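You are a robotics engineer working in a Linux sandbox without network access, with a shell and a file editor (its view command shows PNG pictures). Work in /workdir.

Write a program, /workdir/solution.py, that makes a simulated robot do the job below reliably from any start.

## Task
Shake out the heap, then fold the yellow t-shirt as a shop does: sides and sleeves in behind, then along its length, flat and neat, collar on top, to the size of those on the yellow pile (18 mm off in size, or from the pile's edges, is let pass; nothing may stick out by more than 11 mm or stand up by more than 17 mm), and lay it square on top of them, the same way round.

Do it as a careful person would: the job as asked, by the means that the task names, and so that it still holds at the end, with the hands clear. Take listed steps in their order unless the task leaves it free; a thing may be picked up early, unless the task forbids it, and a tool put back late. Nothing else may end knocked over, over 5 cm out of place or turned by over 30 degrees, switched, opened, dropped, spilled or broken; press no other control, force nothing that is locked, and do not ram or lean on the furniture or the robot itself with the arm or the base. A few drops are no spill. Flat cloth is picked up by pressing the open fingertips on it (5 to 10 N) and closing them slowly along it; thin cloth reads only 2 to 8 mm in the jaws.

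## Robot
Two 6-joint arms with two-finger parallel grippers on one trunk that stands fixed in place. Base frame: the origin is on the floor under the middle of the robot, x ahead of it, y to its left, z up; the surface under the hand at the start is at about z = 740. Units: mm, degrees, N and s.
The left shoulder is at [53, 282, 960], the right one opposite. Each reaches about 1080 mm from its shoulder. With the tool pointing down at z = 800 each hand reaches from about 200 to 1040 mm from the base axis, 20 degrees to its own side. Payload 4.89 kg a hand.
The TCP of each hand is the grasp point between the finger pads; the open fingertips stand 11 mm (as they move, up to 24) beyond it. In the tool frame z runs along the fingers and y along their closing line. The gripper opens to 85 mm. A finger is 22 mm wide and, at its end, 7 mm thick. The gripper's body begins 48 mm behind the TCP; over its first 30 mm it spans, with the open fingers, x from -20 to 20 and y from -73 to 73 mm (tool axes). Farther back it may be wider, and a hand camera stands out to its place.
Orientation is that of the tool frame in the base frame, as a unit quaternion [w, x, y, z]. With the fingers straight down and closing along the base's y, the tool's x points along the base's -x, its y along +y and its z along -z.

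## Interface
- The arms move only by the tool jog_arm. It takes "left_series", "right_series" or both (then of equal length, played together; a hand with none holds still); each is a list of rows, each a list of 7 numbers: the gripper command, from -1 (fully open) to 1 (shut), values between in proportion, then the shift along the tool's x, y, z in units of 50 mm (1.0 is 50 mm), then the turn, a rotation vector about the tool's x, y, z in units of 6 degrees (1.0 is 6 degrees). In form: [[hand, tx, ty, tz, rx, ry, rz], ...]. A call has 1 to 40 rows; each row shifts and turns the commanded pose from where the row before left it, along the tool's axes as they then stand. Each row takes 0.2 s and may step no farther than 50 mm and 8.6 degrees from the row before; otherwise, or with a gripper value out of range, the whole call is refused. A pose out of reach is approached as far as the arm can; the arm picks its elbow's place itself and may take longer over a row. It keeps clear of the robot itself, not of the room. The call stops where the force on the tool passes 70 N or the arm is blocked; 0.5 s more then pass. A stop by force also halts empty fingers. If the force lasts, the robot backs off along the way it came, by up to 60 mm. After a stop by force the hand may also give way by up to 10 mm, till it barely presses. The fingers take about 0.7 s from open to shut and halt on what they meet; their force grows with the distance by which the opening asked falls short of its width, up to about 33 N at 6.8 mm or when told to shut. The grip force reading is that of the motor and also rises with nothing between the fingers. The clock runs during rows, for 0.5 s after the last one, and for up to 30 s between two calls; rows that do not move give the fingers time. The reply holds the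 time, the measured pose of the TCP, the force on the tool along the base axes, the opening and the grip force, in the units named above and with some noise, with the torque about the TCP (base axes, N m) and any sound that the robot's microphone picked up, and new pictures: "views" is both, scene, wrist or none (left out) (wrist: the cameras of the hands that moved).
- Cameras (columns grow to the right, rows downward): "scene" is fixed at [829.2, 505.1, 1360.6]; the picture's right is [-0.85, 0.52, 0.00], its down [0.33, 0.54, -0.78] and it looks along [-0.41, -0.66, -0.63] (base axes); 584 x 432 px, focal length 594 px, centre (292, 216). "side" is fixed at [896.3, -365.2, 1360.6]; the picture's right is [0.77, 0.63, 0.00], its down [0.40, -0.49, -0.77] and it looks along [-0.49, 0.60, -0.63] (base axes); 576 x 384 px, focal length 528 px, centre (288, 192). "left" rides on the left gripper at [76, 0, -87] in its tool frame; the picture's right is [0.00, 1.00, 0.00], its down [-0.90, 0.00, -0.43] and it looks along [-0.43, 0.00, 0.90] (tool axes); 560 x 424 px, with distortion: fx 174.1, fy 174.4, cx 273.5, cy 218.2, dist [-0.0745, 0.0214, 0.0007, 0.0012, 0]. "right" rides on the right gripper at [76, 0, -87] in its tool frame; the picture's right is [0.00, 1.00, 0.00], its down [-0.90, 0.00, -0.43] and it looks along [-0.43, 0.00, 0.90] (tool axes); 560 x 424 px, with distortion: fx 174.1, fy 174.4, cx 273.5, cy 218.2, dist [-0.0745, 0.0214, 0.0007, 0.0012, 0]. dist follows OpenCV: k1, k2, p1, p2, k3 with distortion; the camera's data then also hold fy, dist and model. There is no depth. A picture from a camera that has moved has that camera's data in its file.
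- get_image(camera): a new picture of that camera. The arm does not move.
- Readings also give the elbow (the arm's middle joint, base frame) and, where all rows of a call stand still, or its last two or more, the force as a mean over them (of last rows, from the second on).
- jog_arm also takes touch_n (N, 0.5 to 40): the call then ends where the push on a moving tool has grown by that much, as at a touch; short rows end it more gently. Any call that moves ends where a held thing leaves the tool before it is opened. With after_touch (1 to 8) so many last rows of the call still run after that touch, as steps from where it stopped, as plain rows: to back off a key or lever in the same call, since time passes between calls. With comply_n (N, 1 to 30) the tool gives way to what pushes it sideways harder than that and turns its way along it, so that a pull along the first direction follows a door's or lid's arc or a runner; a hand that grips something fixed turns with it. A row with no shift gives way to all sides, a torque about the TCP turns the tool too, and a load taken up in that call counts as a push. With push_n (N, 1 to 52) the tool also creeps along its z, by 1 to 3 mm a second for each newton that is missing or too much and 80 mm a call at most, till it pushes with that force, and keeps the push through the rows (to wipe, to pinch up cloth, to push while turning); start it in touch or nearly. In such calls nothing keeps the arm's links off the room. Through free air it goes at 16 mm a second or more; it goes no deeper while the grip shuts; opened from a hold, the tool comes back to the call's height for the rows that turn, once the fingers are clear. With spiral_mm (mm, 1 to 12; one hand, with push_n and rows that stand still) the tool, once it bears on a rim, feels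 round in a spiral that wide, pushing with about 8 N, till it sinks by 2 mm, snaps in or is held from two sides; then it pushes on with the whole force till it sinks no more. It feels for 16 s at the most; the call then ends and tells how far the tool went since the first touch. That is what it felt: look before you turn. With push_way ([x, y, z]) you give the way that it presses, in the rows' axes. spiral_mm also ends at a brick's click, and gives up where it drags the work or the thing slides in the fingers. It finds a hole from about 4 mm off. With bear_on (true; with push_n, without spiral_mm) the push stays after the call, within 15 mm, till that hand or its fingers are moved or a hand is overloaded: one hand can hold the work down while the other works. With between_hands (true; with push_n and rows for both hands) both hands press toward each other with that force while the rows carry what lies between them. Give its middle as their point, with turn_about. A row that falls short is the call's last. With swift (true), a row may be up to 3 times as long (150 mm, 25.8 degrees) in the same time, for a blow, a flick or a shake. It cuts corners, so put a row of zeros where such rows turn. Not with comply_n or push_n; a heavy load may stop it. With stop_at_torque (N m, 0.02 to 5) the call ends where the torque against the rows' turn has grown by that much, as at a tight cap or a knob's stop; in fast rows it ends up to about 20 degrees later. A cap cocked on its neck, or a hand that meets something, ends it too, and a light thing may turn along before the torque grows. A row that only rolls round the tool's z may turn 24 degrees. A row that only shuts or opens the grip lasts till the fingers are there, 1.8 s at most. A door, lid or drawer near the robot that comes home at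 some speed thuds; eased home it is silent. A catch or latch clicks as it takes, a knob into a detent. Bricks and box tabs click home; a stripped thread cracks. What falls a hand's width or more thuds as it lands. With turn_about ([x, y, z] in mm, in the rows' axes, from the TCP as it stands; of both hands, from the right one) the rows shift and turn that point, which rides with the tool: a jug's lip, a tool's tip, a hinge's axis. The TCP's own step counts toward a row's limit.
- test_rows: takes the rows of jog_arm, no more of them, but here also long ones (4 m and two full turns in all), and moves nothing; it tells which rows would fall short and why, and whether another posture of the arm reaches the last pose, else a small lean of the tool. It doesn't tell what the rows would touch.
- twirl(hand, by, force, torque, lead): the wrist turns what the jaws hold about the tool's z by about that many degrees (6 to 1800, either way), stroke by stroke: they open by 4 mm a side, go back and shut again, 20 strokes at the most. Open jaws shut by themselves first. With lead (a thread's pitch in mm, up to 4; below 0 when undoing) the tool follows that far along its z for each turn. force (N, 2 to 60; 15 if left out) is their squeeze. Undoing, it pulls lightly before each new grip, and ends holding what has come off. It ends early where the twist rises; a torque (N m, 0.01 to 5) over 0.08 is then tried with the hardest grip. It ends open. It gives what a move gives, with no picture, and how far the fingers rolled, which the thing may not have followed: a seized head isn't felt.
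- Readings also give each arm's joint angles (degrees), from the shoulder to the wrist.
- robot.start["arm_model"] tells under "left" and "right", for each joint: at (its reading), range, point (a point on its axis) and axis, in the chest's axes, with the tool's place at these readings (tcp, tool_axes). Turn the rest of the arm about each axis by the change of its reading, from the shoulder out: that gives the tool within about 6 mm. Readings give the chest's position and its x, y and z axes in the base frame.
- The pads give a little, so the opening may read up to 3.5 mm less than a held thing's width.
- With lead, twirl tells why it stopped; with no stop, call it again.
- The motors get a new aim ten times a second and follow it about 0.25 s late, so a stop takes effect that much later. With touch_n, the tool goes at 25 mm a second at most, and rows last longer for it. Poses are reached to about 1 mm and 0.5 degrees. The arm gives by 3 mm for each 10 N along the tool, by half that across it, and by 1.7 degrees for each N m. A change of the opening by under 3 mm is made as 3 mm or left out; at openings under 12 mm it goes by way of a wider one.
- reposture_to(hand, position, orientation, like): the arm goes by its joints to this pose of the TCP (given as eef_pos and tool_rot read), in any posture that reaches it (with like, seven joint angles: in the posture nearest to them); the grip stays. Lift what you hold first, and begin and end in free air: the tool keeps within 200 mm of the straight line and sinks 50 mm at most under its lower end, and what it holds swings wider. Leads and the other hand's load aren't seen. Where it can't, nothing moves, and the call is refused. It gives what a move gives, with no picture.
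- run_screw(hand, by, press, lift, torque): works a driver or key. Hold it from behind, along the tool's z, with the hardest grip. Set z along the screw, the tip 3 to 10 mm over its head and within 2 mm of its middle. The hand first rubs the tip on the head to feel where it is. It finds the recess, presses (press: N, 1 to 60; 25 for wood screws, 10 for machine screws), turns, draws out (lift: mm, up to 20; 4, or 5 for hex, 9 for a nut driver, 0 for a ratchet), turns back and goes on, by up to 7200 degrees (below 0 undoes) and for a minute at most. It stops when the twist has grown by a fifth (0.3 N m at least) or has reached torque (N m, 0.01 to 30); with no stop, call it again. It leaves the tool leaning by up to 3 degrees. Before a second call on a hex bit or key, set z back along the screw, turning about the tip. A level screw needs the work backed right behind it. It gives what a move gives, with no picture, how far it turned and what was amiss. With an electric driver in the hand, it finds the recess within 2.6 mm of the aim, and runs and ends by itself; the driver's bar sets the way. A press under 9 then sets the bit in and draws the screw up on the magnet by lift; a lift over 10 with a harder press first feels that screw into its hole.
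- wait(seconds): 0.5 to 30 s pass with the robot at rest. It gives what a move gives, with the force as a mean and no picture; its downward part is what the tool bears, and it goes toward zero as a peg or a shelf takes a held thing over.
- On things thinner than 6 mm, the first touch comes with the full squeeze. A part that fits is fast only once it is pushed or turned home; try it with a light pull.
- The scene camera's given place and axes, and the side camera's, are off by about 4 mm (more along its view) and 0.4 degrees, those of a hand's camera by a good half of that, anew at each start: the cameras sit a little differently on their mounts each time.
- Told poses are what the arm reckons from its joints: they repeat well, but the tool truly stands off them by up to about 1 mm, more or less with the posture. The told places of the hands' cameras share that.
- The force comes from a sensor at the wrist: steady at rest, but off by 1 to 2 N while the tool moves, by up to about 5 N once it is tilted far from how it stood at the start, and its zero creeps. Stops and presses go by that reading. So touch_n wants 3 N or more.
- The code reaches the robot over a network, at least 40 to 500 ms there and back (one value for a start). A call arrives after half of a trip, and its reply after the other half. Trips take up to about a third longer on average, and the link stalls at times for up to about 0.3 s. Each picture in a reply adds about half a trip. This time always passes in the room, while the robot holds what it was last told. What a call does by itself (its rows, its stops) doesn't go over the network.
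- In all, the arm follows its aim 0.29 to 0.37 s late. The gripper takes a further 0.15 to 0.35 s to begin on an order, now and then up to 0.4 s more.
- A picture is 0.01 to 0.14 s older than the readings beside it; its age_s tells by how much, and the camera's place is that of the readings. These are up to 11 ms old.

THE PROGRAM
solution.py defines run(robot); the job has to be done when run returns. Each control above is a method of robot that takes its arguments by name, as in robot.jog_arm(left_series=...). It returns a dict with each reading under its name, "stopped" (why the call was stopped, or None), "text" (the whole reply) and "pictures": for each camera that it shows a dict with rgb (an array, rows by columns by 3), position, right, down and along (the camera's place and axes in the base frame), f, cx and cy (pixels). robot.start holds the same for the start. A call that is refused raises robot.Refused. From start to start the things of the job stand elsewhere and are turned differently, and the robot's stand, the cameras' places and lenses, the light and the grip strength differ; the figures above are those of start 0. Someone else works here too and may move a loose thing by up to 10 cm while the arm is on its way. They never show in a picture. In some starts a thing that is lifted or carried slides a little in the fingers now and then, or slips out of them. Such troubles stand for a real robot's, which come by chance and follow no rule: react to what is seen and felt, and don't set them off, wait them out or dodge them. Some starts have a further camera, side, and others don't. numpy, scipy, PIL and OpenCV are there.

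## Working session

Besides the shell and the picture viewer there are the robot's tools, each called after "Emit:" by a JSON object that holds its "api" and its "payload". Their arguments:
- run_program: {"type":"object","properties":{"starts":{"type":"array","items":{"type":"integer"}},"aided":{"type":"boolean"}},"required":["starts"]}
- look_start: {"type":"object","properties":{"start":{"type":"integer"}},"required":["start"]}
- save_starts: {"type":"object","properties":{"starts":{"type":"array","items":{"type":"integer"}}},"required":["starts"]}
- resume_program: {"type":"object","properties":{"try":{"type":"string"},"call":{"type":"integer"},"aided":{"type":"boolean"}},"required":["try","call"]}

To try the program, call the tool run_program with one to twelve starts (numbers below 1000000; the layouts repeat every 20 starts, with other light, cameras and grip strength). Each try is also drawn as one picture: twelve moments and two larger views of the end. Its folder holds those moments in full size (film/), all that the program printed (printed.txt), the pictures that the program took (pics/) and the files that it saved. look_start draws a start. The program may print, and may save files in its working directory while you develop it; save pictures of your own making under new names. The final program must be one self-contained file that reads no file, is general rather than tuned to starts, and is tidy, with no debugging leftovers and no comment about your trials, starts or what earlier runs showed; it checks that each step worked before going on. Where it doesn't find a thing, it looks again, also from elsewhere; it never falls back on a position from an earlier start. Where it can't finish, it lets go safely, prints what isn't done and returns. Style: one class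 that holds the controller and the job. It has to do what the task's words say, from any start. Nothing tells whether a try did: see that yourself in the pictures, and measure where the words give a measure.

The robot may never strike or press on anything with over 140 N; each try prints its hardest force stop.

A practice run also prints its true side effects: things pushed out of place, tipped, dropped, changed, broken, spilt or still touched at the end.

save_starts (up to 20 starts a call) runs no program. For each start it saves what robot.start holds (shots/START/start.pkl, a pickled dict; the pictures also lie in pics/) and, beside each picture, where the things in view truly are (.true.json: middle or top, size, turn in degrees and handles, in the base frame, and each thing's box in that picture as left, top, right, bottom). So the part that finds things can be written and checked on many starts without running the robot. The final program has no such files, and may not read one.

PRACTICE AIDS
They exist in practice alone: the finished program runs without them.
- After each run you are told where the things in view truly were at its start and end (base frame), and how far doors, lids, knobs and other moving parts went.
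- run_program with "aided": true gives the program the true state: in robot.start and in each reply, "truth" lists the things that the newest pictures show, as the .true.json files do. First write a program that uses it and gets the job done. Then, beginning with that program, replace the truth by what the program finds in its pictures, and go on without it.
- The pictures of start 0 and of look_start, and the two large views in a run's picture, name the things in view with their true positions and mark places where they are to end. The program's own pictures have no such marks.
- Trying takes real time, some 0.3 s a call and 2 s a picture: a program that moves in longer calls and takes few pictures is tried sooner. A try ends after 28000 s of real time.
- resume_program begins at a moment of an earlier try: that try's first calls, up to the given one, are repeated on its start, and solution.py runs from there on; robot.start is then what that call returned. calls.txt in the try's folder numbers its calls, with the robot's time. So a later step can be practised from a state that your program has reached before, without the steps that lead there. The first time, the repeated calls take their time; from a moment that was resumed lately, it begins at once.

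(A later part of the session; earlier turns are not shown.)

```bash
def run(robot):
    ShirtFolder(robot).work()
E
cat > src/debug.py <<'E'


# ======== development only ========
import functools, time, traceback, pickle
T0 = time.time()
def _truth(self):
    for t in self.state.get("truth") or []:
        if t["name"] == "yellow t-shirt":
            return {k: t[k] for k in ("own_corners", "neck", "top_z", "lies_open")}
def _fmt(v):
    if isinstance(v, SimpleNamespace):
        return {k: _fmt(x) for k, x in vars(v).items() if not (isinstance(x, np.ndarray) and x.size > 12)}
    if isinstance(v, np.ndarray): return v.round(2 if abs(v).max() <= 1 else 0).tolist() if v.size < 13 else "arr"
    if isinstance(v, (float, np.floating)): return round(float(v), 2)
    if isinstance(v, (list, tuple)): return [_fmt(x) for x in v]
    if isinstance(v, dict): return {k: _fmt(x) for k, x in v.items()}
    return v if not isinstance(v, np.bool_) else bool(v)
CALLS = [0]
def _wrap(name, before=True, after=True, truth=False):
    f = ShirtFolder.__dict__[name]
    static = isinstance(f, staticmethod)
    g = f.__func__ if static else f
    def w(self, *a, **k):
        if before: print(f"[{time.time()-T0:5.0f} t={self.state['t']:.0f} c{CALLS[0]}] > {name}", _fmt([x for x in a if not isinstance(x, SimpleNamespace)]), flush=True)
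        r = g(*a, **k) if static else g(self, *a, **k)
        if after: print(f"[{time.time()-T0:5.0f} t={self.state['t']:.0f} c{CALLS[0]}] < {name}", _fmt(r), "w", self.state["left_width"], self.state["right_width"],
                        "aim", _fmt(self.aim["left"][:3]), _fmt(self.aim["right"][:3]), _truth(self) if truth else "", flush=True)
        return r
    setattr(ShirtFolder, name, w)
_jog = ShirtFolder.jog
def jog(self, series, **o):
    CALLS[0] += 1
    try:
        _jog(self, series, **o)
    finally:
        if self.state["stopped"] or "out of reach" in self.state["text"]:
            print("   STOP c%d" % CALLS[0], self.state["stopped"], [l for l in self.state["text"].split("\n") if "reach" in l], self.state["left_wrist_force"], self.state["right_wrist_force"], flush=True)
ShirtFolder.jog = jog
for n in ("take_by_far_corners", "take_by_side", "take_by_hem", "swap_hands", "trail", "fold_sides", "fold_edge", "fold_length", "stack"):
    if hasattr(ShirtFolder, n): _wrap(n, after=False)
for n in ("pinch", "stretch", "find_body", "measure_pile", "lies_ready"):
    _wrap(n, before=False)
_wrap("find_shirt", before=False, truth=True)
E
cat src/main.py src/debug.py > solution.py
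cat > tools/fake.py <<'E'
"""Kinematic stand-in for the robot: checks rows, reach and joint limits, draws a given outline."""
import sys,pickle; sys.path.insert(0,'/workdir/tools'); sys.path.insert(0,'/workdir/src')
import numpy as np, kin
from scipy.spatial.transform import Rotation as Rot
class Fake:
    class Refused(Exception): pass
    def __init__(s,start=0,verbose=True):
        s.start=pickle.load(open(f'/workdir/shots/{start}/start.pkl','rb')); s.st=dict(s.start); s.t=0; s.verbose=verbose
        s.q={h:np.array(s.start[h+'_joint angles'])[kin.IDX] for h in ('left','right')}
    def jog_arm(s,**k):
        for h in ('left','right'):
            rows=k.get(h+'_series')
            if rows is None: continue
            assert 1<=len(rows)<=40
            p=np.array(s.st[h+'_eef_pos'],float); w,x,y,z=s.st[h+'_tool_rot']; R=Rot.from_quat([x,y,z,w]).as_matrix(); m=3 if k.get('swift') else 1
            worst=0;jump=0
            for r in rows:
                r=np.array(r,float); assert abs(r[0])<=1 and np.linalg.norm(r[1:4])<=m and np.linalg.norm(r[4:])*6<=8.6*m,r
                p=p+R@r[1:4]*50; R=R@Rot.from_rotvec(r[4:]*6,degrees=True).as_matrix()
                q,e=kin.ik(h,p,R,s.q[h]); worst=max(worst,e); jump=max(jump,abs(q-s.q[h]).max()); s.q[h]=q
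            if worst>2 or jump>25*m: print('  !!',h,'ik err %.0f jump %.0f'%(worst,jump),p.round(),s.q[h].round())
            x,y,z,w=Rot.from_matrix(R).as_quat(); s.st[h+'_eef_pos']=p.tolist(); s.st[h+'_tool_rot']=[w,x,y,z]
            s.st[h+'_width']=max(3,(1-rows[-1][0])*42.5); n=len(rows)
        s.t+=n*0.2+1.0; s.st['t']=s.t; s.st['stopped']=None
        return dict(s.st)
E
cat > tools/dry.py <<'E'
import sys,time; sys.path.insert(0,'/workdir/tools')
from fake import *
import main as M
from main import *
HALF=np.array([(177,0),(177,280),(205,270),(260,350),(150,435),(60,482),(0,468)],float)
def poly(P,blue=False):
    m=np.zeros(GRID.shape[:2],np.uint8); cv2.fillPoly(m,[np.rint((np.array(P,float)-CORNER)[:,::-1]/CELL).astype(np.int32)],1); m=m>0
    return SimpleNamespace(mask=m,points=GRID[m],blue=m&blue)
def flat(hem,turn,blue=False,half=HALF):
    P=np.r_[half,half[::-1]*[-1,1]]; up=direction(turn)
    return poly(np.array(hem)+P[:,1:]*up+P[:,:1]*left_of(up),blue)
f=ShirtFolder(Fake(10)); 
om=ShirtFolder.move
def mv(self,*legs,**k):
    path,_=self.plan(legs); r=min(map(room_at,path))
    if r<12: print('  room %.0f'%r,[ {h:p.round().tolist() for h,p in l.items()} for l in legs][-1])
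    om(self,*legs,**k)
ShirtFolder.move=mv
ShirtFolder.look=lambda self,goals,height=6,via=(): (self.move(*via,goals),[])[1]
cur=[None]
ShirtFolder.shirt_in=lambda self,v: cur[0]
def step(name,fn):
    t=f.robot.t; c=time.process_time(); print('==',name)
    try: r=fn()
    except RuntimeError as e: print('  ERR',e); r=None
    print('   %.0f s, cpu %.1f'%(f.robot.t-t,time.process_time()-c)); f.holding=set(); return r
if __name__=='__main__':
  for lane in (185,230):
    f.lane=lane
    heap=poly([(511,206),(571,55),(718,72),(637,240)]); cur[0]=poly([(380,130),(880,100),(600,250)]); f.find_shirt()
    ends=step('far',lambda:f.take_by_far_corners(heap))
    for s in (1,-1):
        cur[0]=poly([(780,lane+260),(780,lane-260),(440,lane+s*90)]); f.find_shirt()
        step('side %d'%s,lambda:f.take_by_side(cur[0],[np.array([770,lane+250]),np.array([770,lane-250])]))
    for hem,turn in (((660,lane+165),-90),((660,lane-165),90),((835,lane),180)):
        for blue in (False,True):
            cur[0]=flat(hem,turn,blue); f.find_shirt(); b=f.find_body(cur[0]); print(round(b.fit,2),b.hem.round(),heading(b.up),b.face_up,f.lies_ready(cur[0],b))
            step(f'hem {turn} {blue}',lambda:f.take_by_hem(cur[0],b))
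    f.pile=SimpleNamespace(middle=np.array([598,-388.]),turn=-12,length=244,width=215)
    cur[0]=flat((835,lane),180); f.find_shirt(); step('sides',lambda:f.fold_sides(cur[0],f.find_body(cur[0])))
    cur[0]=poly([(355,lane-107),(835,lane-107),(835,lane+107),(355,lane+107)]); step('length',lambda:f.fold_length(direction(0)))
    cur[0]=poly([(355,lane-107),(600,lane-107),(600,lane+107),(355,lane+107)])
    from piles import pile
    for s in (16,0,1,2,4,8,11,19):
        p=pile(s); f.pile.middle=np.array(p['centre'][:2]); f.pile.turn=p['yaw']+90
        step('stack %d'%s,lambda:f.stack(direction(0)))
E
python3 tools/dry.py 2>&1 | cut -c1-200
```

```text
== far
   63 s, cpu 1.0
== side 1
   23 s, cpu 0.4
== side -1
   23 s, cpu 0.4
1.0 [660. 352.] -90.00000000000001 False False
== hem -90 False
  !! left ik err 30 jump 8 [819. 333. 772.] [  -4.   50.   74.  124.   90. -175.]
  !! left ik err 30 jump 0 [820. 333. 772.] [  -4.   50.   74.  124.   90. -175.]
  !! left ik err 30 jump 5 [749.  30. 772.] [  20.   54.   67.  120.   90. -160.]
   38 s, cpu 0.8
1.0 [660. 352.] -90.00000000000001 True False
== hem -90 True
  !! left ik err 30 jump 8 [819. 333. 772.] [  -4.   50.   74.  124.   90. -175.]
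  !! left ik err 30 jump 0 [820. 333. 772.] [  -4.   50.   74.  124.   90. -175.]
  !! left ik err 30 jump 8 [ 470.  344. 1294.] [ -8.  -9.  75.  67.  90. -98.]
   22 s, cpu 0.6
1.0 [660.  19.] 90.0 False False
== hem 90 False
   23 s, cpu 0.4
1.0 [660.  19.] 90.0 True False
== hem 90 True
   22 s, cpu 0.4
1.0 [837. 185.] 180.0 False True
== hem 180 False
   20 s, cpu 0.3
1.0 [837. 185.] 180.0 True False
== hem 180 True
   37 s, cpu 0.6
== sides
   59 s, cpu 1.0
== length
   17 s, cpu 0.3
== stack 16
   24 s, cpu 0.4
== stack 0
   24 s, cpu 0.4
== stack 1
   24 s, cpu 0.4
== stack 2
   24 s, cpu 0.4
== stack 4
   25 s, cpu 0.4
== stack 8
  room 4 {'left': [437.0, -331.0, 60.0, -65.0, 23.0, 11.0], 'right': [506.0, -478.0, 60.0, 115.0, 23.0, 11.0]}
  room -2 {'left': [410.0, -344.0, 150.0, -65.0, 0.0, 0.0], 'right': [478.0, -491.0, 150.0, 115.0, 0.0, 0.0]}
   25 s, cpu 0.4
== stack 11
  room -34 {'left': [319.0, -285.0, 60.0, -74.0, 24.0, 7.0], 'right': [363.0, -441.0, 60.0, 106.0, 24.0, 7.0]}
  ERR there is no room for the next move
   18 s, cpu 0.3
== stack 19
   25 s, cpu 0.4
== far
   64 s, cpu 1.0
== side 1
   23 s, cpu 0.4
== side -1
   23 s, cpu 0.4
1.0 [660. 405.] -90.00000000000001 False False
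== hem -90 False
  !! left ik err 42 jump 8 [819. 379. 772.] [  -7.   50.   75.  124.   90. -175.]
  !! left ik err 42 jump 0 [820. 379. 772.] [  -7.   50.   74.  124.   90. -175.]
  !! left ik err 42 jump 5 [749.  30. 772.] [  20.   54.   67.  120.   90. -160.]
   39 s, cpu 1.0
1.0 [660. 405.] -90.00000000000001 True False
== hem -90 True
  !! left ik err 42 jump 8 [819. 379. 772.] [  -7.   50.   75.  124.   90. -175.]
  !! left ik err 42 jump 0 [820. 379. 772.] [  -7.   50.   74.  124.   90. -175.]
  !! left ik err 42 jump 7 [ 470.  389. 1294.] [ -15.  -10.   76.   66.   90. -105.]
   22 s, cpu 0.7
1.0 [660.  55.] 90.0 False False
== hem 90 False
   23 s, cpu 0.4
1.0 [660.  55.] 90.0 True False
== hem 90 True
   22 s, cpu 0.5
1.0 [837. 230.] 180.0 False True
== hem 180 False
   20 s, cpu 0.4
1.0 [837. 230.] 180.0 True False
== hem 180 True
   38 s, cpu 0.6
== sides
   60 s, cpu 1.0
== length
   17 s, cpu 0.4
== stack 16
   25 s, cpu 0.4
== stack 0
   25 s, cpu 0.4
== stack 1
   25 s, cpu 0.4
== stack 2
   25 s, cpu 0.4
== stack 4
   25 s, cpu 0.4
== stack 8
  room 3 {'left': [437.0, -332.0, 60.0, -65.0, 23.0, 11.0], 'right': [505.0, -477.0, 60.0, 115.0, 23.0, 11.0]}
  room -4 {'left': [410.0, -345.0, 150.0, -65.0, 0.0, 0.0], 'right': [478.0, -490.0, 150.0, 115.0, 0.0, 0.0]}
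   25 s, cpu 0.4
== stack 11
  room -33 {'left': [319.0, -286.0, 60.0, -74.0, 24.0, 7.0], 'right': [363.0, -440.0, 60.0, 106.0, 24.0, 7.0]}
  ERR there is no room for the next move
   18 s, cpu 0.3
== stack 19
   25 s, cpu 0.4
```

```bash
cd /workdir && wc -l src/*.py && cat src/main.py | sed -n 1,420p
```

```text
   43 src/debug.py
  710 src/main.py
  753 total
"""Shake out a heaped t-shirt, fold it as a shop does and lay it on the pile."""
from types import SimpleNamespace

import cv2
import numpy as np
from scipy.spatial.transform import Rotation

HANDS = ("left", "right")
SIDE = {"left": 1, "right": -1}
OTHER = {"left": "right", "right": "left"}
DOWN = np.diag([-1.0, 1.0, -1.0])

TABLE = 740.0       # height of the table top
TIP = 24.0          # the shut fingertips stand this far beyond the TCP
OPEN = 85.0         # widest opening of the jaws
LEFT_LIMIT = 605.0  # the left wrist keeps to this side of the wall

# Top-down maps cover this part of the table: first index along x, second along y.
CELL = 2.0
CORNER = np.array([200.0, -660.0])
GRID = np.stack(np.meshgrid(np.arange(200.0, 1000, CELL), np.arange(-660.0, 680, CELL), indexing="ij"), -1)

# Rough measures of the open shirt, to recognise it by; the folds go by what is seen.
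BODY_WIDTH = 355.0
BODY_LENGTH = 475.0
ARMPIT = 270.0


def unit(v):
    return np.asarray(v, float) / np.linalg.norm(v)


def heading(v):
    return float(np.degrees(np.arctan2(v[1], v[0])))


def direction(degrees):
    return np.array([np.cos(np.radians(degrees)), np.sin(np.radians(degrees))])


def left_of(v):
    return np.array([-v[1], v[0]])


def pose(xy, height, roll=0.0, tilt=(0.0, 0.0)):
    """A hand pose: fingertip x, y and height over the table, the roll about the fingers,
    and the tilt (degrees) of the fingers from straight down toward x and toward y."""
    return np.array([xy[0], xy[1], height, roll, tilt[0], tilt[1]], float)


def tool_frame(p):
    """The TCP and the tool's axes at a hand pose."""
    swing = Rotation.from_rotvec([p[5], -p[4], 0.0], degrees=True)
    axes = (swing * Rotation.from_euler("z", p[3], degrees=True)).as_matrix() @ DOWN
    return np.array([p[0], p[1], TABLE + p[2]]) - TIP * axes[:, 2], axes


def pair(middle, height, span, turn=0.0, pitch=0.0):
    """Poses of two hands that hold an edge between them, with the pads along that edge."""
    ahead = direction(turn)
    return {h: pose(np.asarray(middle) + SIDE[h] * span / 2 * left_of(ahead), height,
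                    turn - 90 * SIDE[h], pitch * ahead) for h in HANDS}


def arm_shape(hand, p):
    """The shoulder-to-wrist distance at a hand pose, and the arm as capsules (end, end, radius)."""
    tcp, axes = tool_frame(p)
    x, y, z = axes.T
    base = np.array([60.0, 420.0 * SIDE[hand], 960.0])
    wrist3 = tcp - 242 * z
    out = (wrist3 - base)[:2]
    swing = heading(out) + SIDE[hand] * np.degrees(np.arcsin(min(133 / np.linalg.norm(out), 1)))
    ahead, across = np.r_[direction(swing), 0], np.r_[direction(swing + 90), 0]
    inward = -SIDE[hand] * across
    wrist2 = wrist3 - 100 * unit(np.cross(z, across))
    wrist1 = wrist2 - 127 * inward
    far, high = (wrist1 - base) @ ahead, wrist1[2] - base[2]
    stretch = np.hypot(far, high)
    rise = np.arctan2(high, far) + np.arccos(np.clip((425**2 + stretch**2 - 392**2) / (850 * stretch), -1, 1))
    elbow = base + 425 * (np.cos(rise) * ahead + [0, 0, np.sin(rise)])
    capsules = [(elbow, wrist1, 42), (wrist1, wrist2, 42), (wrist2, wrist3, 42),
                (base + 138 * inward, elbow + 138 * inward, 55), (elbow + 138 * inward, elbow, 58),
                (wrist3 - 20 * z, tcp - 130 * z, 42), (tcp - 130 * z, tcp - 10 * z, 30),
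                (tcp - 55 * z - 45 * y, tcp - 55 * z + 45 * y, 30), (tcp - 100 * z, tcp - 87 * z + 76 * x, 25)]
    return stretch, capsules


def in_reach(hand, p):
    """The pose, with the fingers leaning away from the shoulder or toward it as far as reach needs."""
    outward = unit(p[:2] - [60.0, 420.0 * SIDE[hand]])
    leaning = lambda degrees: p + np.r_[0, 0, 0, 0, degrees * outward]
    stretch = arm_shape(hand, p)[0]
    if 175 <= stretch <= 803:
        return p
    low, high = 0.0, (80.0 - p[4:] @ outward if stretch > 803 else -50.0)
    for _ in range(9):
        middle = (low + high) / 2
        now = arm_shape(hand, leaning(middle))[0]
        if now <= 803 if stretch > 803 else now >= 175:
            high = middle
        else:
            low = middle
    return leaning(high)


def room_at(poses):
    """How much room (mm) is left at these poses: to the other arm, the wall and the end of reach."""
    shapes = {h: arm_shape(h, poses[h]) for h in HANDS}
    share = np.linspace(0, 1, 12)[:, None]
    spots = {h: np.concatenate([a + share * (b - a) for a, b, _ in shapes[h][1]]) for h in HANDS}
    radii = {h: np.repeat([r for _, _, r in shapes[h][1]], len(share)) for h in HANDS}
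    apart = np.linalg.norm(spots["left"][:, None] - spots["right"], axis=2)
    between = (apart - radii["left"][:, None] - radii["right"]).min()
    return min(between, LEFT_LIMIT - spots["left"][:, 1].max(), *(816 - shapes[h][0] for h in HANDS))


def project(camera, points):
    """Where points of the base frame show in a camera's picture."""
    ray = points - np.asarray(camera["position"])
    depth = np.maximum(ray @ np.asarray(camera["along"]), 1.0)
    x, y = ray @ np.asarray(camera["right"]) / depth, ray @ np.asarray(camera["down"]) / depth
    k1, k2, p1, p2, k3 = camera.get("dist", np.zeros(5))
    r2 = np.minimum(x * x + y * y, 9.0)
    gain = 1 + k1 * r2 + k2 * r2**2 + k3 * r2**3
    x, y = x * gain + 2 * p1 * x * y + p2 * (r2 + 2 * x * x), y * gain + p1 * (r2 + 2 * y * y) + 2 * p2 * x * y
    return camera["f"] * x + camera["cx"], camera.get("fy", camera["f"]) * y + camera["cy"]


def blobs(mask):
    """The connected parts of a map with their holes filled, largest first."""
    mask = cv2.morphologyEx(mask.astype(np.uint8), cv2.MORPH_OPEN, np.ones((3, 3), np.uint8))
    outlines = cv2.findContours(mask, cv2.RETR_EXTERNAL, cv2.CHAIN_APPROX_SIMPLE)[0]
    outlines = sorted((c for c in outlines if cv2.contourArea(c) * CELL**2 > 2500), key=cv2.contourArea, reverse=True)
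    return [cv2.drawContours(np.zeros_like(mask), [c], -1, 1, -1) > 0 for c in outlines]


def sample(mask, points):
    """A map's values at points of the table."""
    cell = np.rint((points - CORNER) / CELL).astype(int)
    return mask[np.clip(cell[..., 0], 0, mask.shape[0] - 1), np.clip(cell[..., 1], 0, mask.shape[1] - 1)]


def outermost(points, way, depth=6.0):
    """The middle of the points that lie farthest along a direction."""
    along = points @ way
    best = points[along.argmax()]
    return points[(along > along.max() - depth) & (np.linalg.norm(points - best, axis=1) < 60)].mean(0)


def edges(points, ahead, low, high):
    """The right and the left edge of an outline, as the median over a stretch along a direction."""
    along, across = points @ ahead, points @ left_of(ahead)
    slices = [across[abs(along - s) <= 2] for s in np.arange(low, high + 1, 4.0)]
    found = [(s.min() - CELL / 2, s.max() + CELL / 2) for s in slices if len(s)]
    if not found:
        raise RuntimeError("an edge of the cloth is not where it should be")
    return np.median(found, axis=0)


def fit_rectangle(points, near):
    """Middle, heading, length and width of a roughly rectangular outline that lies near a heading."""
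    turn = near
    for _ in range(3):
        ahead = direction(turn)
        along = points @ ahead
        middle, reach = (along.min() + along.max()) / 2, np.ptp(along)
        back = edges(points, ahead, middle - 0.38 * reach, middle - 0.08 * reach)
        front = edges(points, ahead, middle + 0.02 * reach, middle + 0.32 * reach)
        turn += np.degrees((front - back).mean() / (0.4 * reach))
    ahead = direction(turn)
    along = points @ ahead
    low, high = np.percentile(along, [0.3, 99.7])
    right, left = edges(points, ahead, low + 30, high - 45)
    return SimpleNamespace(middle=(low + high) / 2 * ahead + (right + left) / 2 * left_of(ahead),
                           turn=turn, length=high - low + CELL, width=left - right)


class ShirtFolder:
    """Moves both arms, looks through the hand cameras and carries out the job."""

    def __init__(self, robot):
        self.robot = robot
        self.state = robot.start
        self.aim = {h: self.measured(h, 0.0) for h in HANDS}
        self.opening = {h: float(self.state[h + "_width"]) for h in HANDS}
        self.holding = set()
        self.wood = {}
        self.pile = None
        self.tray = np.zeros(GRID.shape[:2], bool)
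        self.lane = 200.0

    # ---- moving ----

    def frame(self, hand):
        w, x, y, z = self.state[hand + "_tool_rot"]
        return np.array(self.state[hand + "_eef_pos"], float), Rotation.from_quat([x, y, z, w]).as_matrix()

    def measured(self, hand, near_roll):
        """The hand's pose as the robot reads it."""
        tcp, axes = self.frame(hand)
        finger = axes[:, 2]
        tilt = finger[:2] / max(np.linalg.norm(finger[:2]), 1e-9) * np.degrees(np.arccos(np.clip(-finger[2], -1, 1)))
        upright = Rotation.from_rotvec([-tilt[1], tilt[0], 0.0], degrees=True).apply(axes[:, 1])
        roll = (heading(upright) - 90 - near_roll + 180) % 360 - 180 + near_roll
        tip = tcp + TIP * finger
        return pose(tip, tip[2] - TABLE, roll, tilt)

    def plan(self, legs, step=45.0, turn=8.0):
        """Poses of both hands, row by row, along legs that each give the goal of one hand or both."""
        aim = dict(self.aim)
        path = [{h: in_reach(h, aim[h]) for h in HANDS}]
        for leg in legs:
            start, aim = aim, {**aim, **leg}
            at = lambda share: {h: in_reach(h, start[h] + share * (aim[h] - start[h])) for h in HANDS}
            marks = np.linspace(0, 1, 13)
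            coarse = [at(share) for share in marks]
            cost = [max(max(np.linalg.norm(tool_frame(b[h])[0] - tool_frame(a[h])[0]) / step,
                            np.linalg.norm((b[h] - a[h])[3:]) / turn) for h in HANDS) + 1e-6
                    for a, b in zip(coarse, coarse[1:])]
            spent = np.r_[0, np.cumsum(cost)]
            rows = int(np.ceil(spent[-1]))
            path += [at(np.interp(spent[-1] * k / rows, spent, marks)) for k in range(1, rows + 1)]
        return path[1:], aim

    def can_move(self, *legs):
        return min(map(room_at, self.plan(legs)[0])) > 8

    def rows_for(self, path, hands, limit):
        """Rows of jog_arm that take the hands along a path; steps over the limit are divided."""
        series = {h: [] for h in hands}
        frames = {h: self.frame(h) for h in hands}
        for poses in path:
            steps = {}
            for h in hands:
                (tcp, axes), frames[h] = frames[h], tool_frame(poses[h])
                steps[h] = axes.T @ (frames[h][0] - tcp), Rotation.from_matrix(axes.T @ frames[h][1])
            parts = int(max(max(np.linalg.norm(shift) / 49.5, np.degrees(spin.magnitude()) / 8.5)
                            for shift, spin in steps.values()) / limit) + 1
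            for h, (shift, spin) in steps.items():
                share = spin.as_rotvec(degrees=True) / parts
                for k in range(parts):
                    local = Rotation.from_rotvec(-k * share, degrees=True).apply(shift / parts)
                    series[h].append([self.grip_command(h), *(local / 50).tolist(), *(share / 6).tolist()])
        return series

    def grip_command(self, hand):
        return float(np.clip(1 - 2 * self.opening[hand] / OPEN, -1, 1))

    def jog(self, series, **options):
        """One call of the robot; what a hand holds must still be there afterwards."""
        self.state = self.robot.jog_arm(**{h + "_series": rows for h, rows in series.items()}, **options)
        for h in self.holding:
            if self.state[h + "_width"] < 0.6:
                self.take_up_poses()
                raise RuntimeError(f"the cloth slipped from the {h} hand")

    def take_up_poses(self):
        self.aim = {h: self.measured(h, self.aim[h][3]) for h in HANDS}

    def move(self, *legs, step=45.0, settle=0, let_go=(), **options):
        """Move along the legs and check the arrival. let_go: hands that first open where they stand."""
        path, aim = self.plan(legs, step * (3 if options.get("swift") else 1))
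        if min(map(room_at, path)) < min(-10, room_at(self.aim_in_reach()) - 5):
            raise RuntimeError("there is no room for the next move")
        hands = [h for h in HANDS if h in let_go or any(h in leg for leg in legs)]
        self.holding -= set(let_go)
        series = self.rows_for(path + path[-1:] * settle, hands, 3 if options.get("swift") else 1)
        if let_go:
            series = {h: [[self.grip_command(h), 0, 0, 0, 0, 0, 0]] + rows for h, rows in series.items()}
        views = options.pop("views", "none")
        count = len(series[hands[0]])
        for first in range(0, count, 40):
            self.jog({h: rows[first:first + 40] for h, rows in series.items()},
                     views=views if first + 40 >= count else "none", **options)
            if self.state["stopped"]:
                break
        missed = max(np.linalg.norm(self.frame(h)[0] - tool_frame(path[-1][h])[0]) for h in hands)
        if self.state["stopped"] or missed > 15:
            self.take_up_poses()
            if "touch_n" not in options:
                raise RuntimeError(f"a move ended early ({self.state['stopped'] or 'out of reach'})")
        else:
            self.aim = aim

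    def aim_in_reach(self):
        return {h: in_reach(h, self.aim[h]) for h in HANDS}

    def shifted(self, hands, x=0.0, y=0.0, up=0.0):
        return {h: self.aim[h] + [x, y, up, 0, 0, 0] for h in hands}

    def span(self):
        return float(np.linalg.norm((self.aim["left"] - self.aim["right"])[:3]))

    # ---- handling cloth ----

    @staticmethod
    def approach(spots):
        """The legs that bring the fingertips down on spots (poses on the table)."""
        return [{h: p + [0, 0, up, 0, 0, 0] for h, p in spots.items()} for up in (140, 8)]

    def pinch(self, spots, width=40.0, sweep=None, aside=None):
        """Press the open fingertips on the cloth and shut them along it. With sweep (a direction for
        each hand) the leading finger stays where it is and the other one comes all the way."""
        for h in spots:
            self.opening[h] = width
        above, down = self.approach(spots)
        self.move({**(aside or {}), **above}, down)
        series = {}
        for h in spots:
            slide = np.r_[sweep[h], 0] * (width / 2 - 2) / 4 if sweep else np.array([0.1, 0, 0])
            shift = (self.frame(h)[1].T @ slide / 50).tolist()
            start = self.grip_command(h)
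            series[h] = ([[start, 0, 0, 0, 0, 0, 0]] * 2
                         + [[start + (1 - start) * share, *shift, 0, 0, 0] for share in (0.2, 0.4, 0.6, 1.0)]
                         + [[1, 0.002, 0, 0, 0, 0, 0], [1, -0.002, 0, 0, 0, 0, 0]])
            self.opening[h] = 0.0
        self.jog(series, push_n=7)
        self.take_up_poses()
        for h in spots:
            if self.state[h + "_width"] < 0.6:
                raise RuntimeError(f"the {h} hand pinched nothing")
            self.holding.add(h)

    def release(self, hands, *legs, width=38.0, **options):
        """Open the jaws, then move along the legs."""
        for h in hands:
            self.opening[h] = width
        self.move(*legs, let_go=hands, **options)

    def shake(self, hands):
        jerks = [(-30, 45), (40, -45), (-30, 45), (40, -45), (0, 0)]
        self.move(*[self.shifted(hands, x=x, up=up) for x, up in jerks], settle=2, swift=True)

    def stretch(self, most):
        """Draw the hands apart till the cloth between them is taut, and ease off again."""
        along = (self.aim["left"] - self.aim["right"])[:2] / self.span()
        apart = lambda by: {h: self.aim[h] + np.r_[SIDE[h] * by / 2 * along, 0, 0, 0, 0] for h in HANDS}
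        self.move(apart(most), touch_n=3)
        if self.state["stopped"]:
            self.move(apart(-16))

    def lay(self, depth, end):
        """Shake what hangs from both hands and draw it out on the table, away from the robot."""
        span = self.span()
        self.shake(HANDS)
        start = end - depth - 40
        self.move(pair((start, self.lane), depth + 25, span), pair((start + 50, self.lane), depth - 45, span),
                  pair((end - 70, self.lane), 45, span), pair((end, self.lane), 8, span))
        self.release(HANDS, self.shifted(HANDS, x=12, up=70))

    # ---- seeing ----

    def top_down(self, hand, height):
        """What a hand's newest picture shows of a level plane: maps of seen, yellow and blue."""
        camera = self.state["pictures"][hand]
        columns, rows = project(camera, np.dstack([GRID, np.full(GRID.shape[:2], TABLE + height)]))
        light = np.log(cv2.GaussianBlur(camera["rgb"].astype(np.float32), (0, 0), 0.6) + 8)
        red, green, blue = np.moveaxis(light, -1, 0)
        free = np.ones(red.shape, np.uint8)
        tcp, axes = self.frame(hand)
        half = self.state[hand + "_width"] / 2
        gripper = [(14, half + 14, 25), (22, half + 48, -20), (22, 80, -55), (22, -80, -55),
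                   (22, -half - 48, -20), (14, -half - 14, 25)]
        cv2.fillPoly(free, [np.column_stack(project(camera, tcp + np.array(gripper) @ axes.T)).astype(np.int32)], 0)
        layers = np.dstack([2 * green - red - blue, red - blue, free]).astype(np.float32)
        yellowness, warmth, seen = np.moveaxis(
            cv2.remap(layers, columns.astype(np.float32), rows.astype(np.float32), cv2.INTER_LINEAR), -1, 0)
        seen = seen > 0.99
        if hand not in self.wood:
            table = seen & (GRID[..., 0] > 350)
            self.wood[hand] = np.median(yellowness[table]), np.median(warmth[table])
        return (seen, seen & (yellowness - self.wood[hand][0] > 0.23), seen & (warmth - self.wood[hand][1] < -1.0))

    @staticmethod
    def agreed(views):
        """Where all the views that see a place show cloth or tray, and where they show yellow and blue."""
        seen = np.any([v[0] for v in views], axis=0)
        every = lambda maps: seen & np.all([m | ~v[0] for m, v in zip(maps, views)], axis=0)
        close = lambda m: cv2.morphologyEx(m.astype(np.uint8), cv2.MORPH_CLOSE, np.ones((5, 5), np.uint8)) > 0
        return every([close(v[1] | v[2]) for v in views]), every([v[1] for v in views]), every([v[2] for v in views])

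    def look(self, goals, height=6.0, via=()):
        """Look down from these hand poses."""
        self.move(*via, goals, settle=1, views="wrist")
        return [self.top_down(h, height) for h in goals]

    def shirt_in(self, views):
        """The outline of the loose shirt and of the print on it, or None."""
        filled, yellow, blue = self.agreed(views)
        for part in blobs(filled & ~self.tray):
            if (part & yellow).sum() > 0.4 * part.sum():
                return SimpleNamespace(mask=part, points=GRID[part], blue=part & blue)
        return None

    def find_shirt(self, x=640.0, height=360.0):
        """Look for the loose shirt with both hands, from other places if need be."""
        for ahead, aside, up in ((0, 0, 0), (-140, 0, 40), (100, 60, 0), (0, -300, 40)):
            views = self.look({h: pose((x + ahead, self.lane + aside + 140 * SIDE[h]), height + up) for h in HANDS})
            shirt = self.shirt_in(views)
            if shirt:
                return shirt
        raise RuntimeError("the shirt is not in sight")

    def find_pile(self):
        """Find the tray, then measure the top shirt on it and tell its collar end by the print."""
        for x, y in ((600, -250), (480, -330), (720, -330), (600, -50)):
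            views = self.look({"left": pose((600, y + 480), 360), "right": pose((x, y), 360)}, 14.0)
            filled, yellow, blue = self.agreed(views[1:])
            for part in blobs(filled):
                middle, size, _ = cv2.minAreaRect(GRID[part].astype(np.float32))
                boxy = part.sum() * CELL**2 > 0.85 * size[0] * size[1]
                if boxy and 180 < min(size) and max(size) < 350 and (part & blue).sum() > 0.15 * part.sum():
                    self.tray = cv2.dilate(part.astype(np.uint8), np.ones((9, 9), np.uint8)) > 0
                    self.lane = float(np.clip(GRID[part][:, 1].max() + 285, 185, 230))
                    self.pile = self.measure_pile(np.array(middle))
                    return
        raise RuntimeError("the pile is not in sight")

    def measure_pile(self, middle):
        """Seen from across the pile, each edge of the top shirt hides the one below it."""
```

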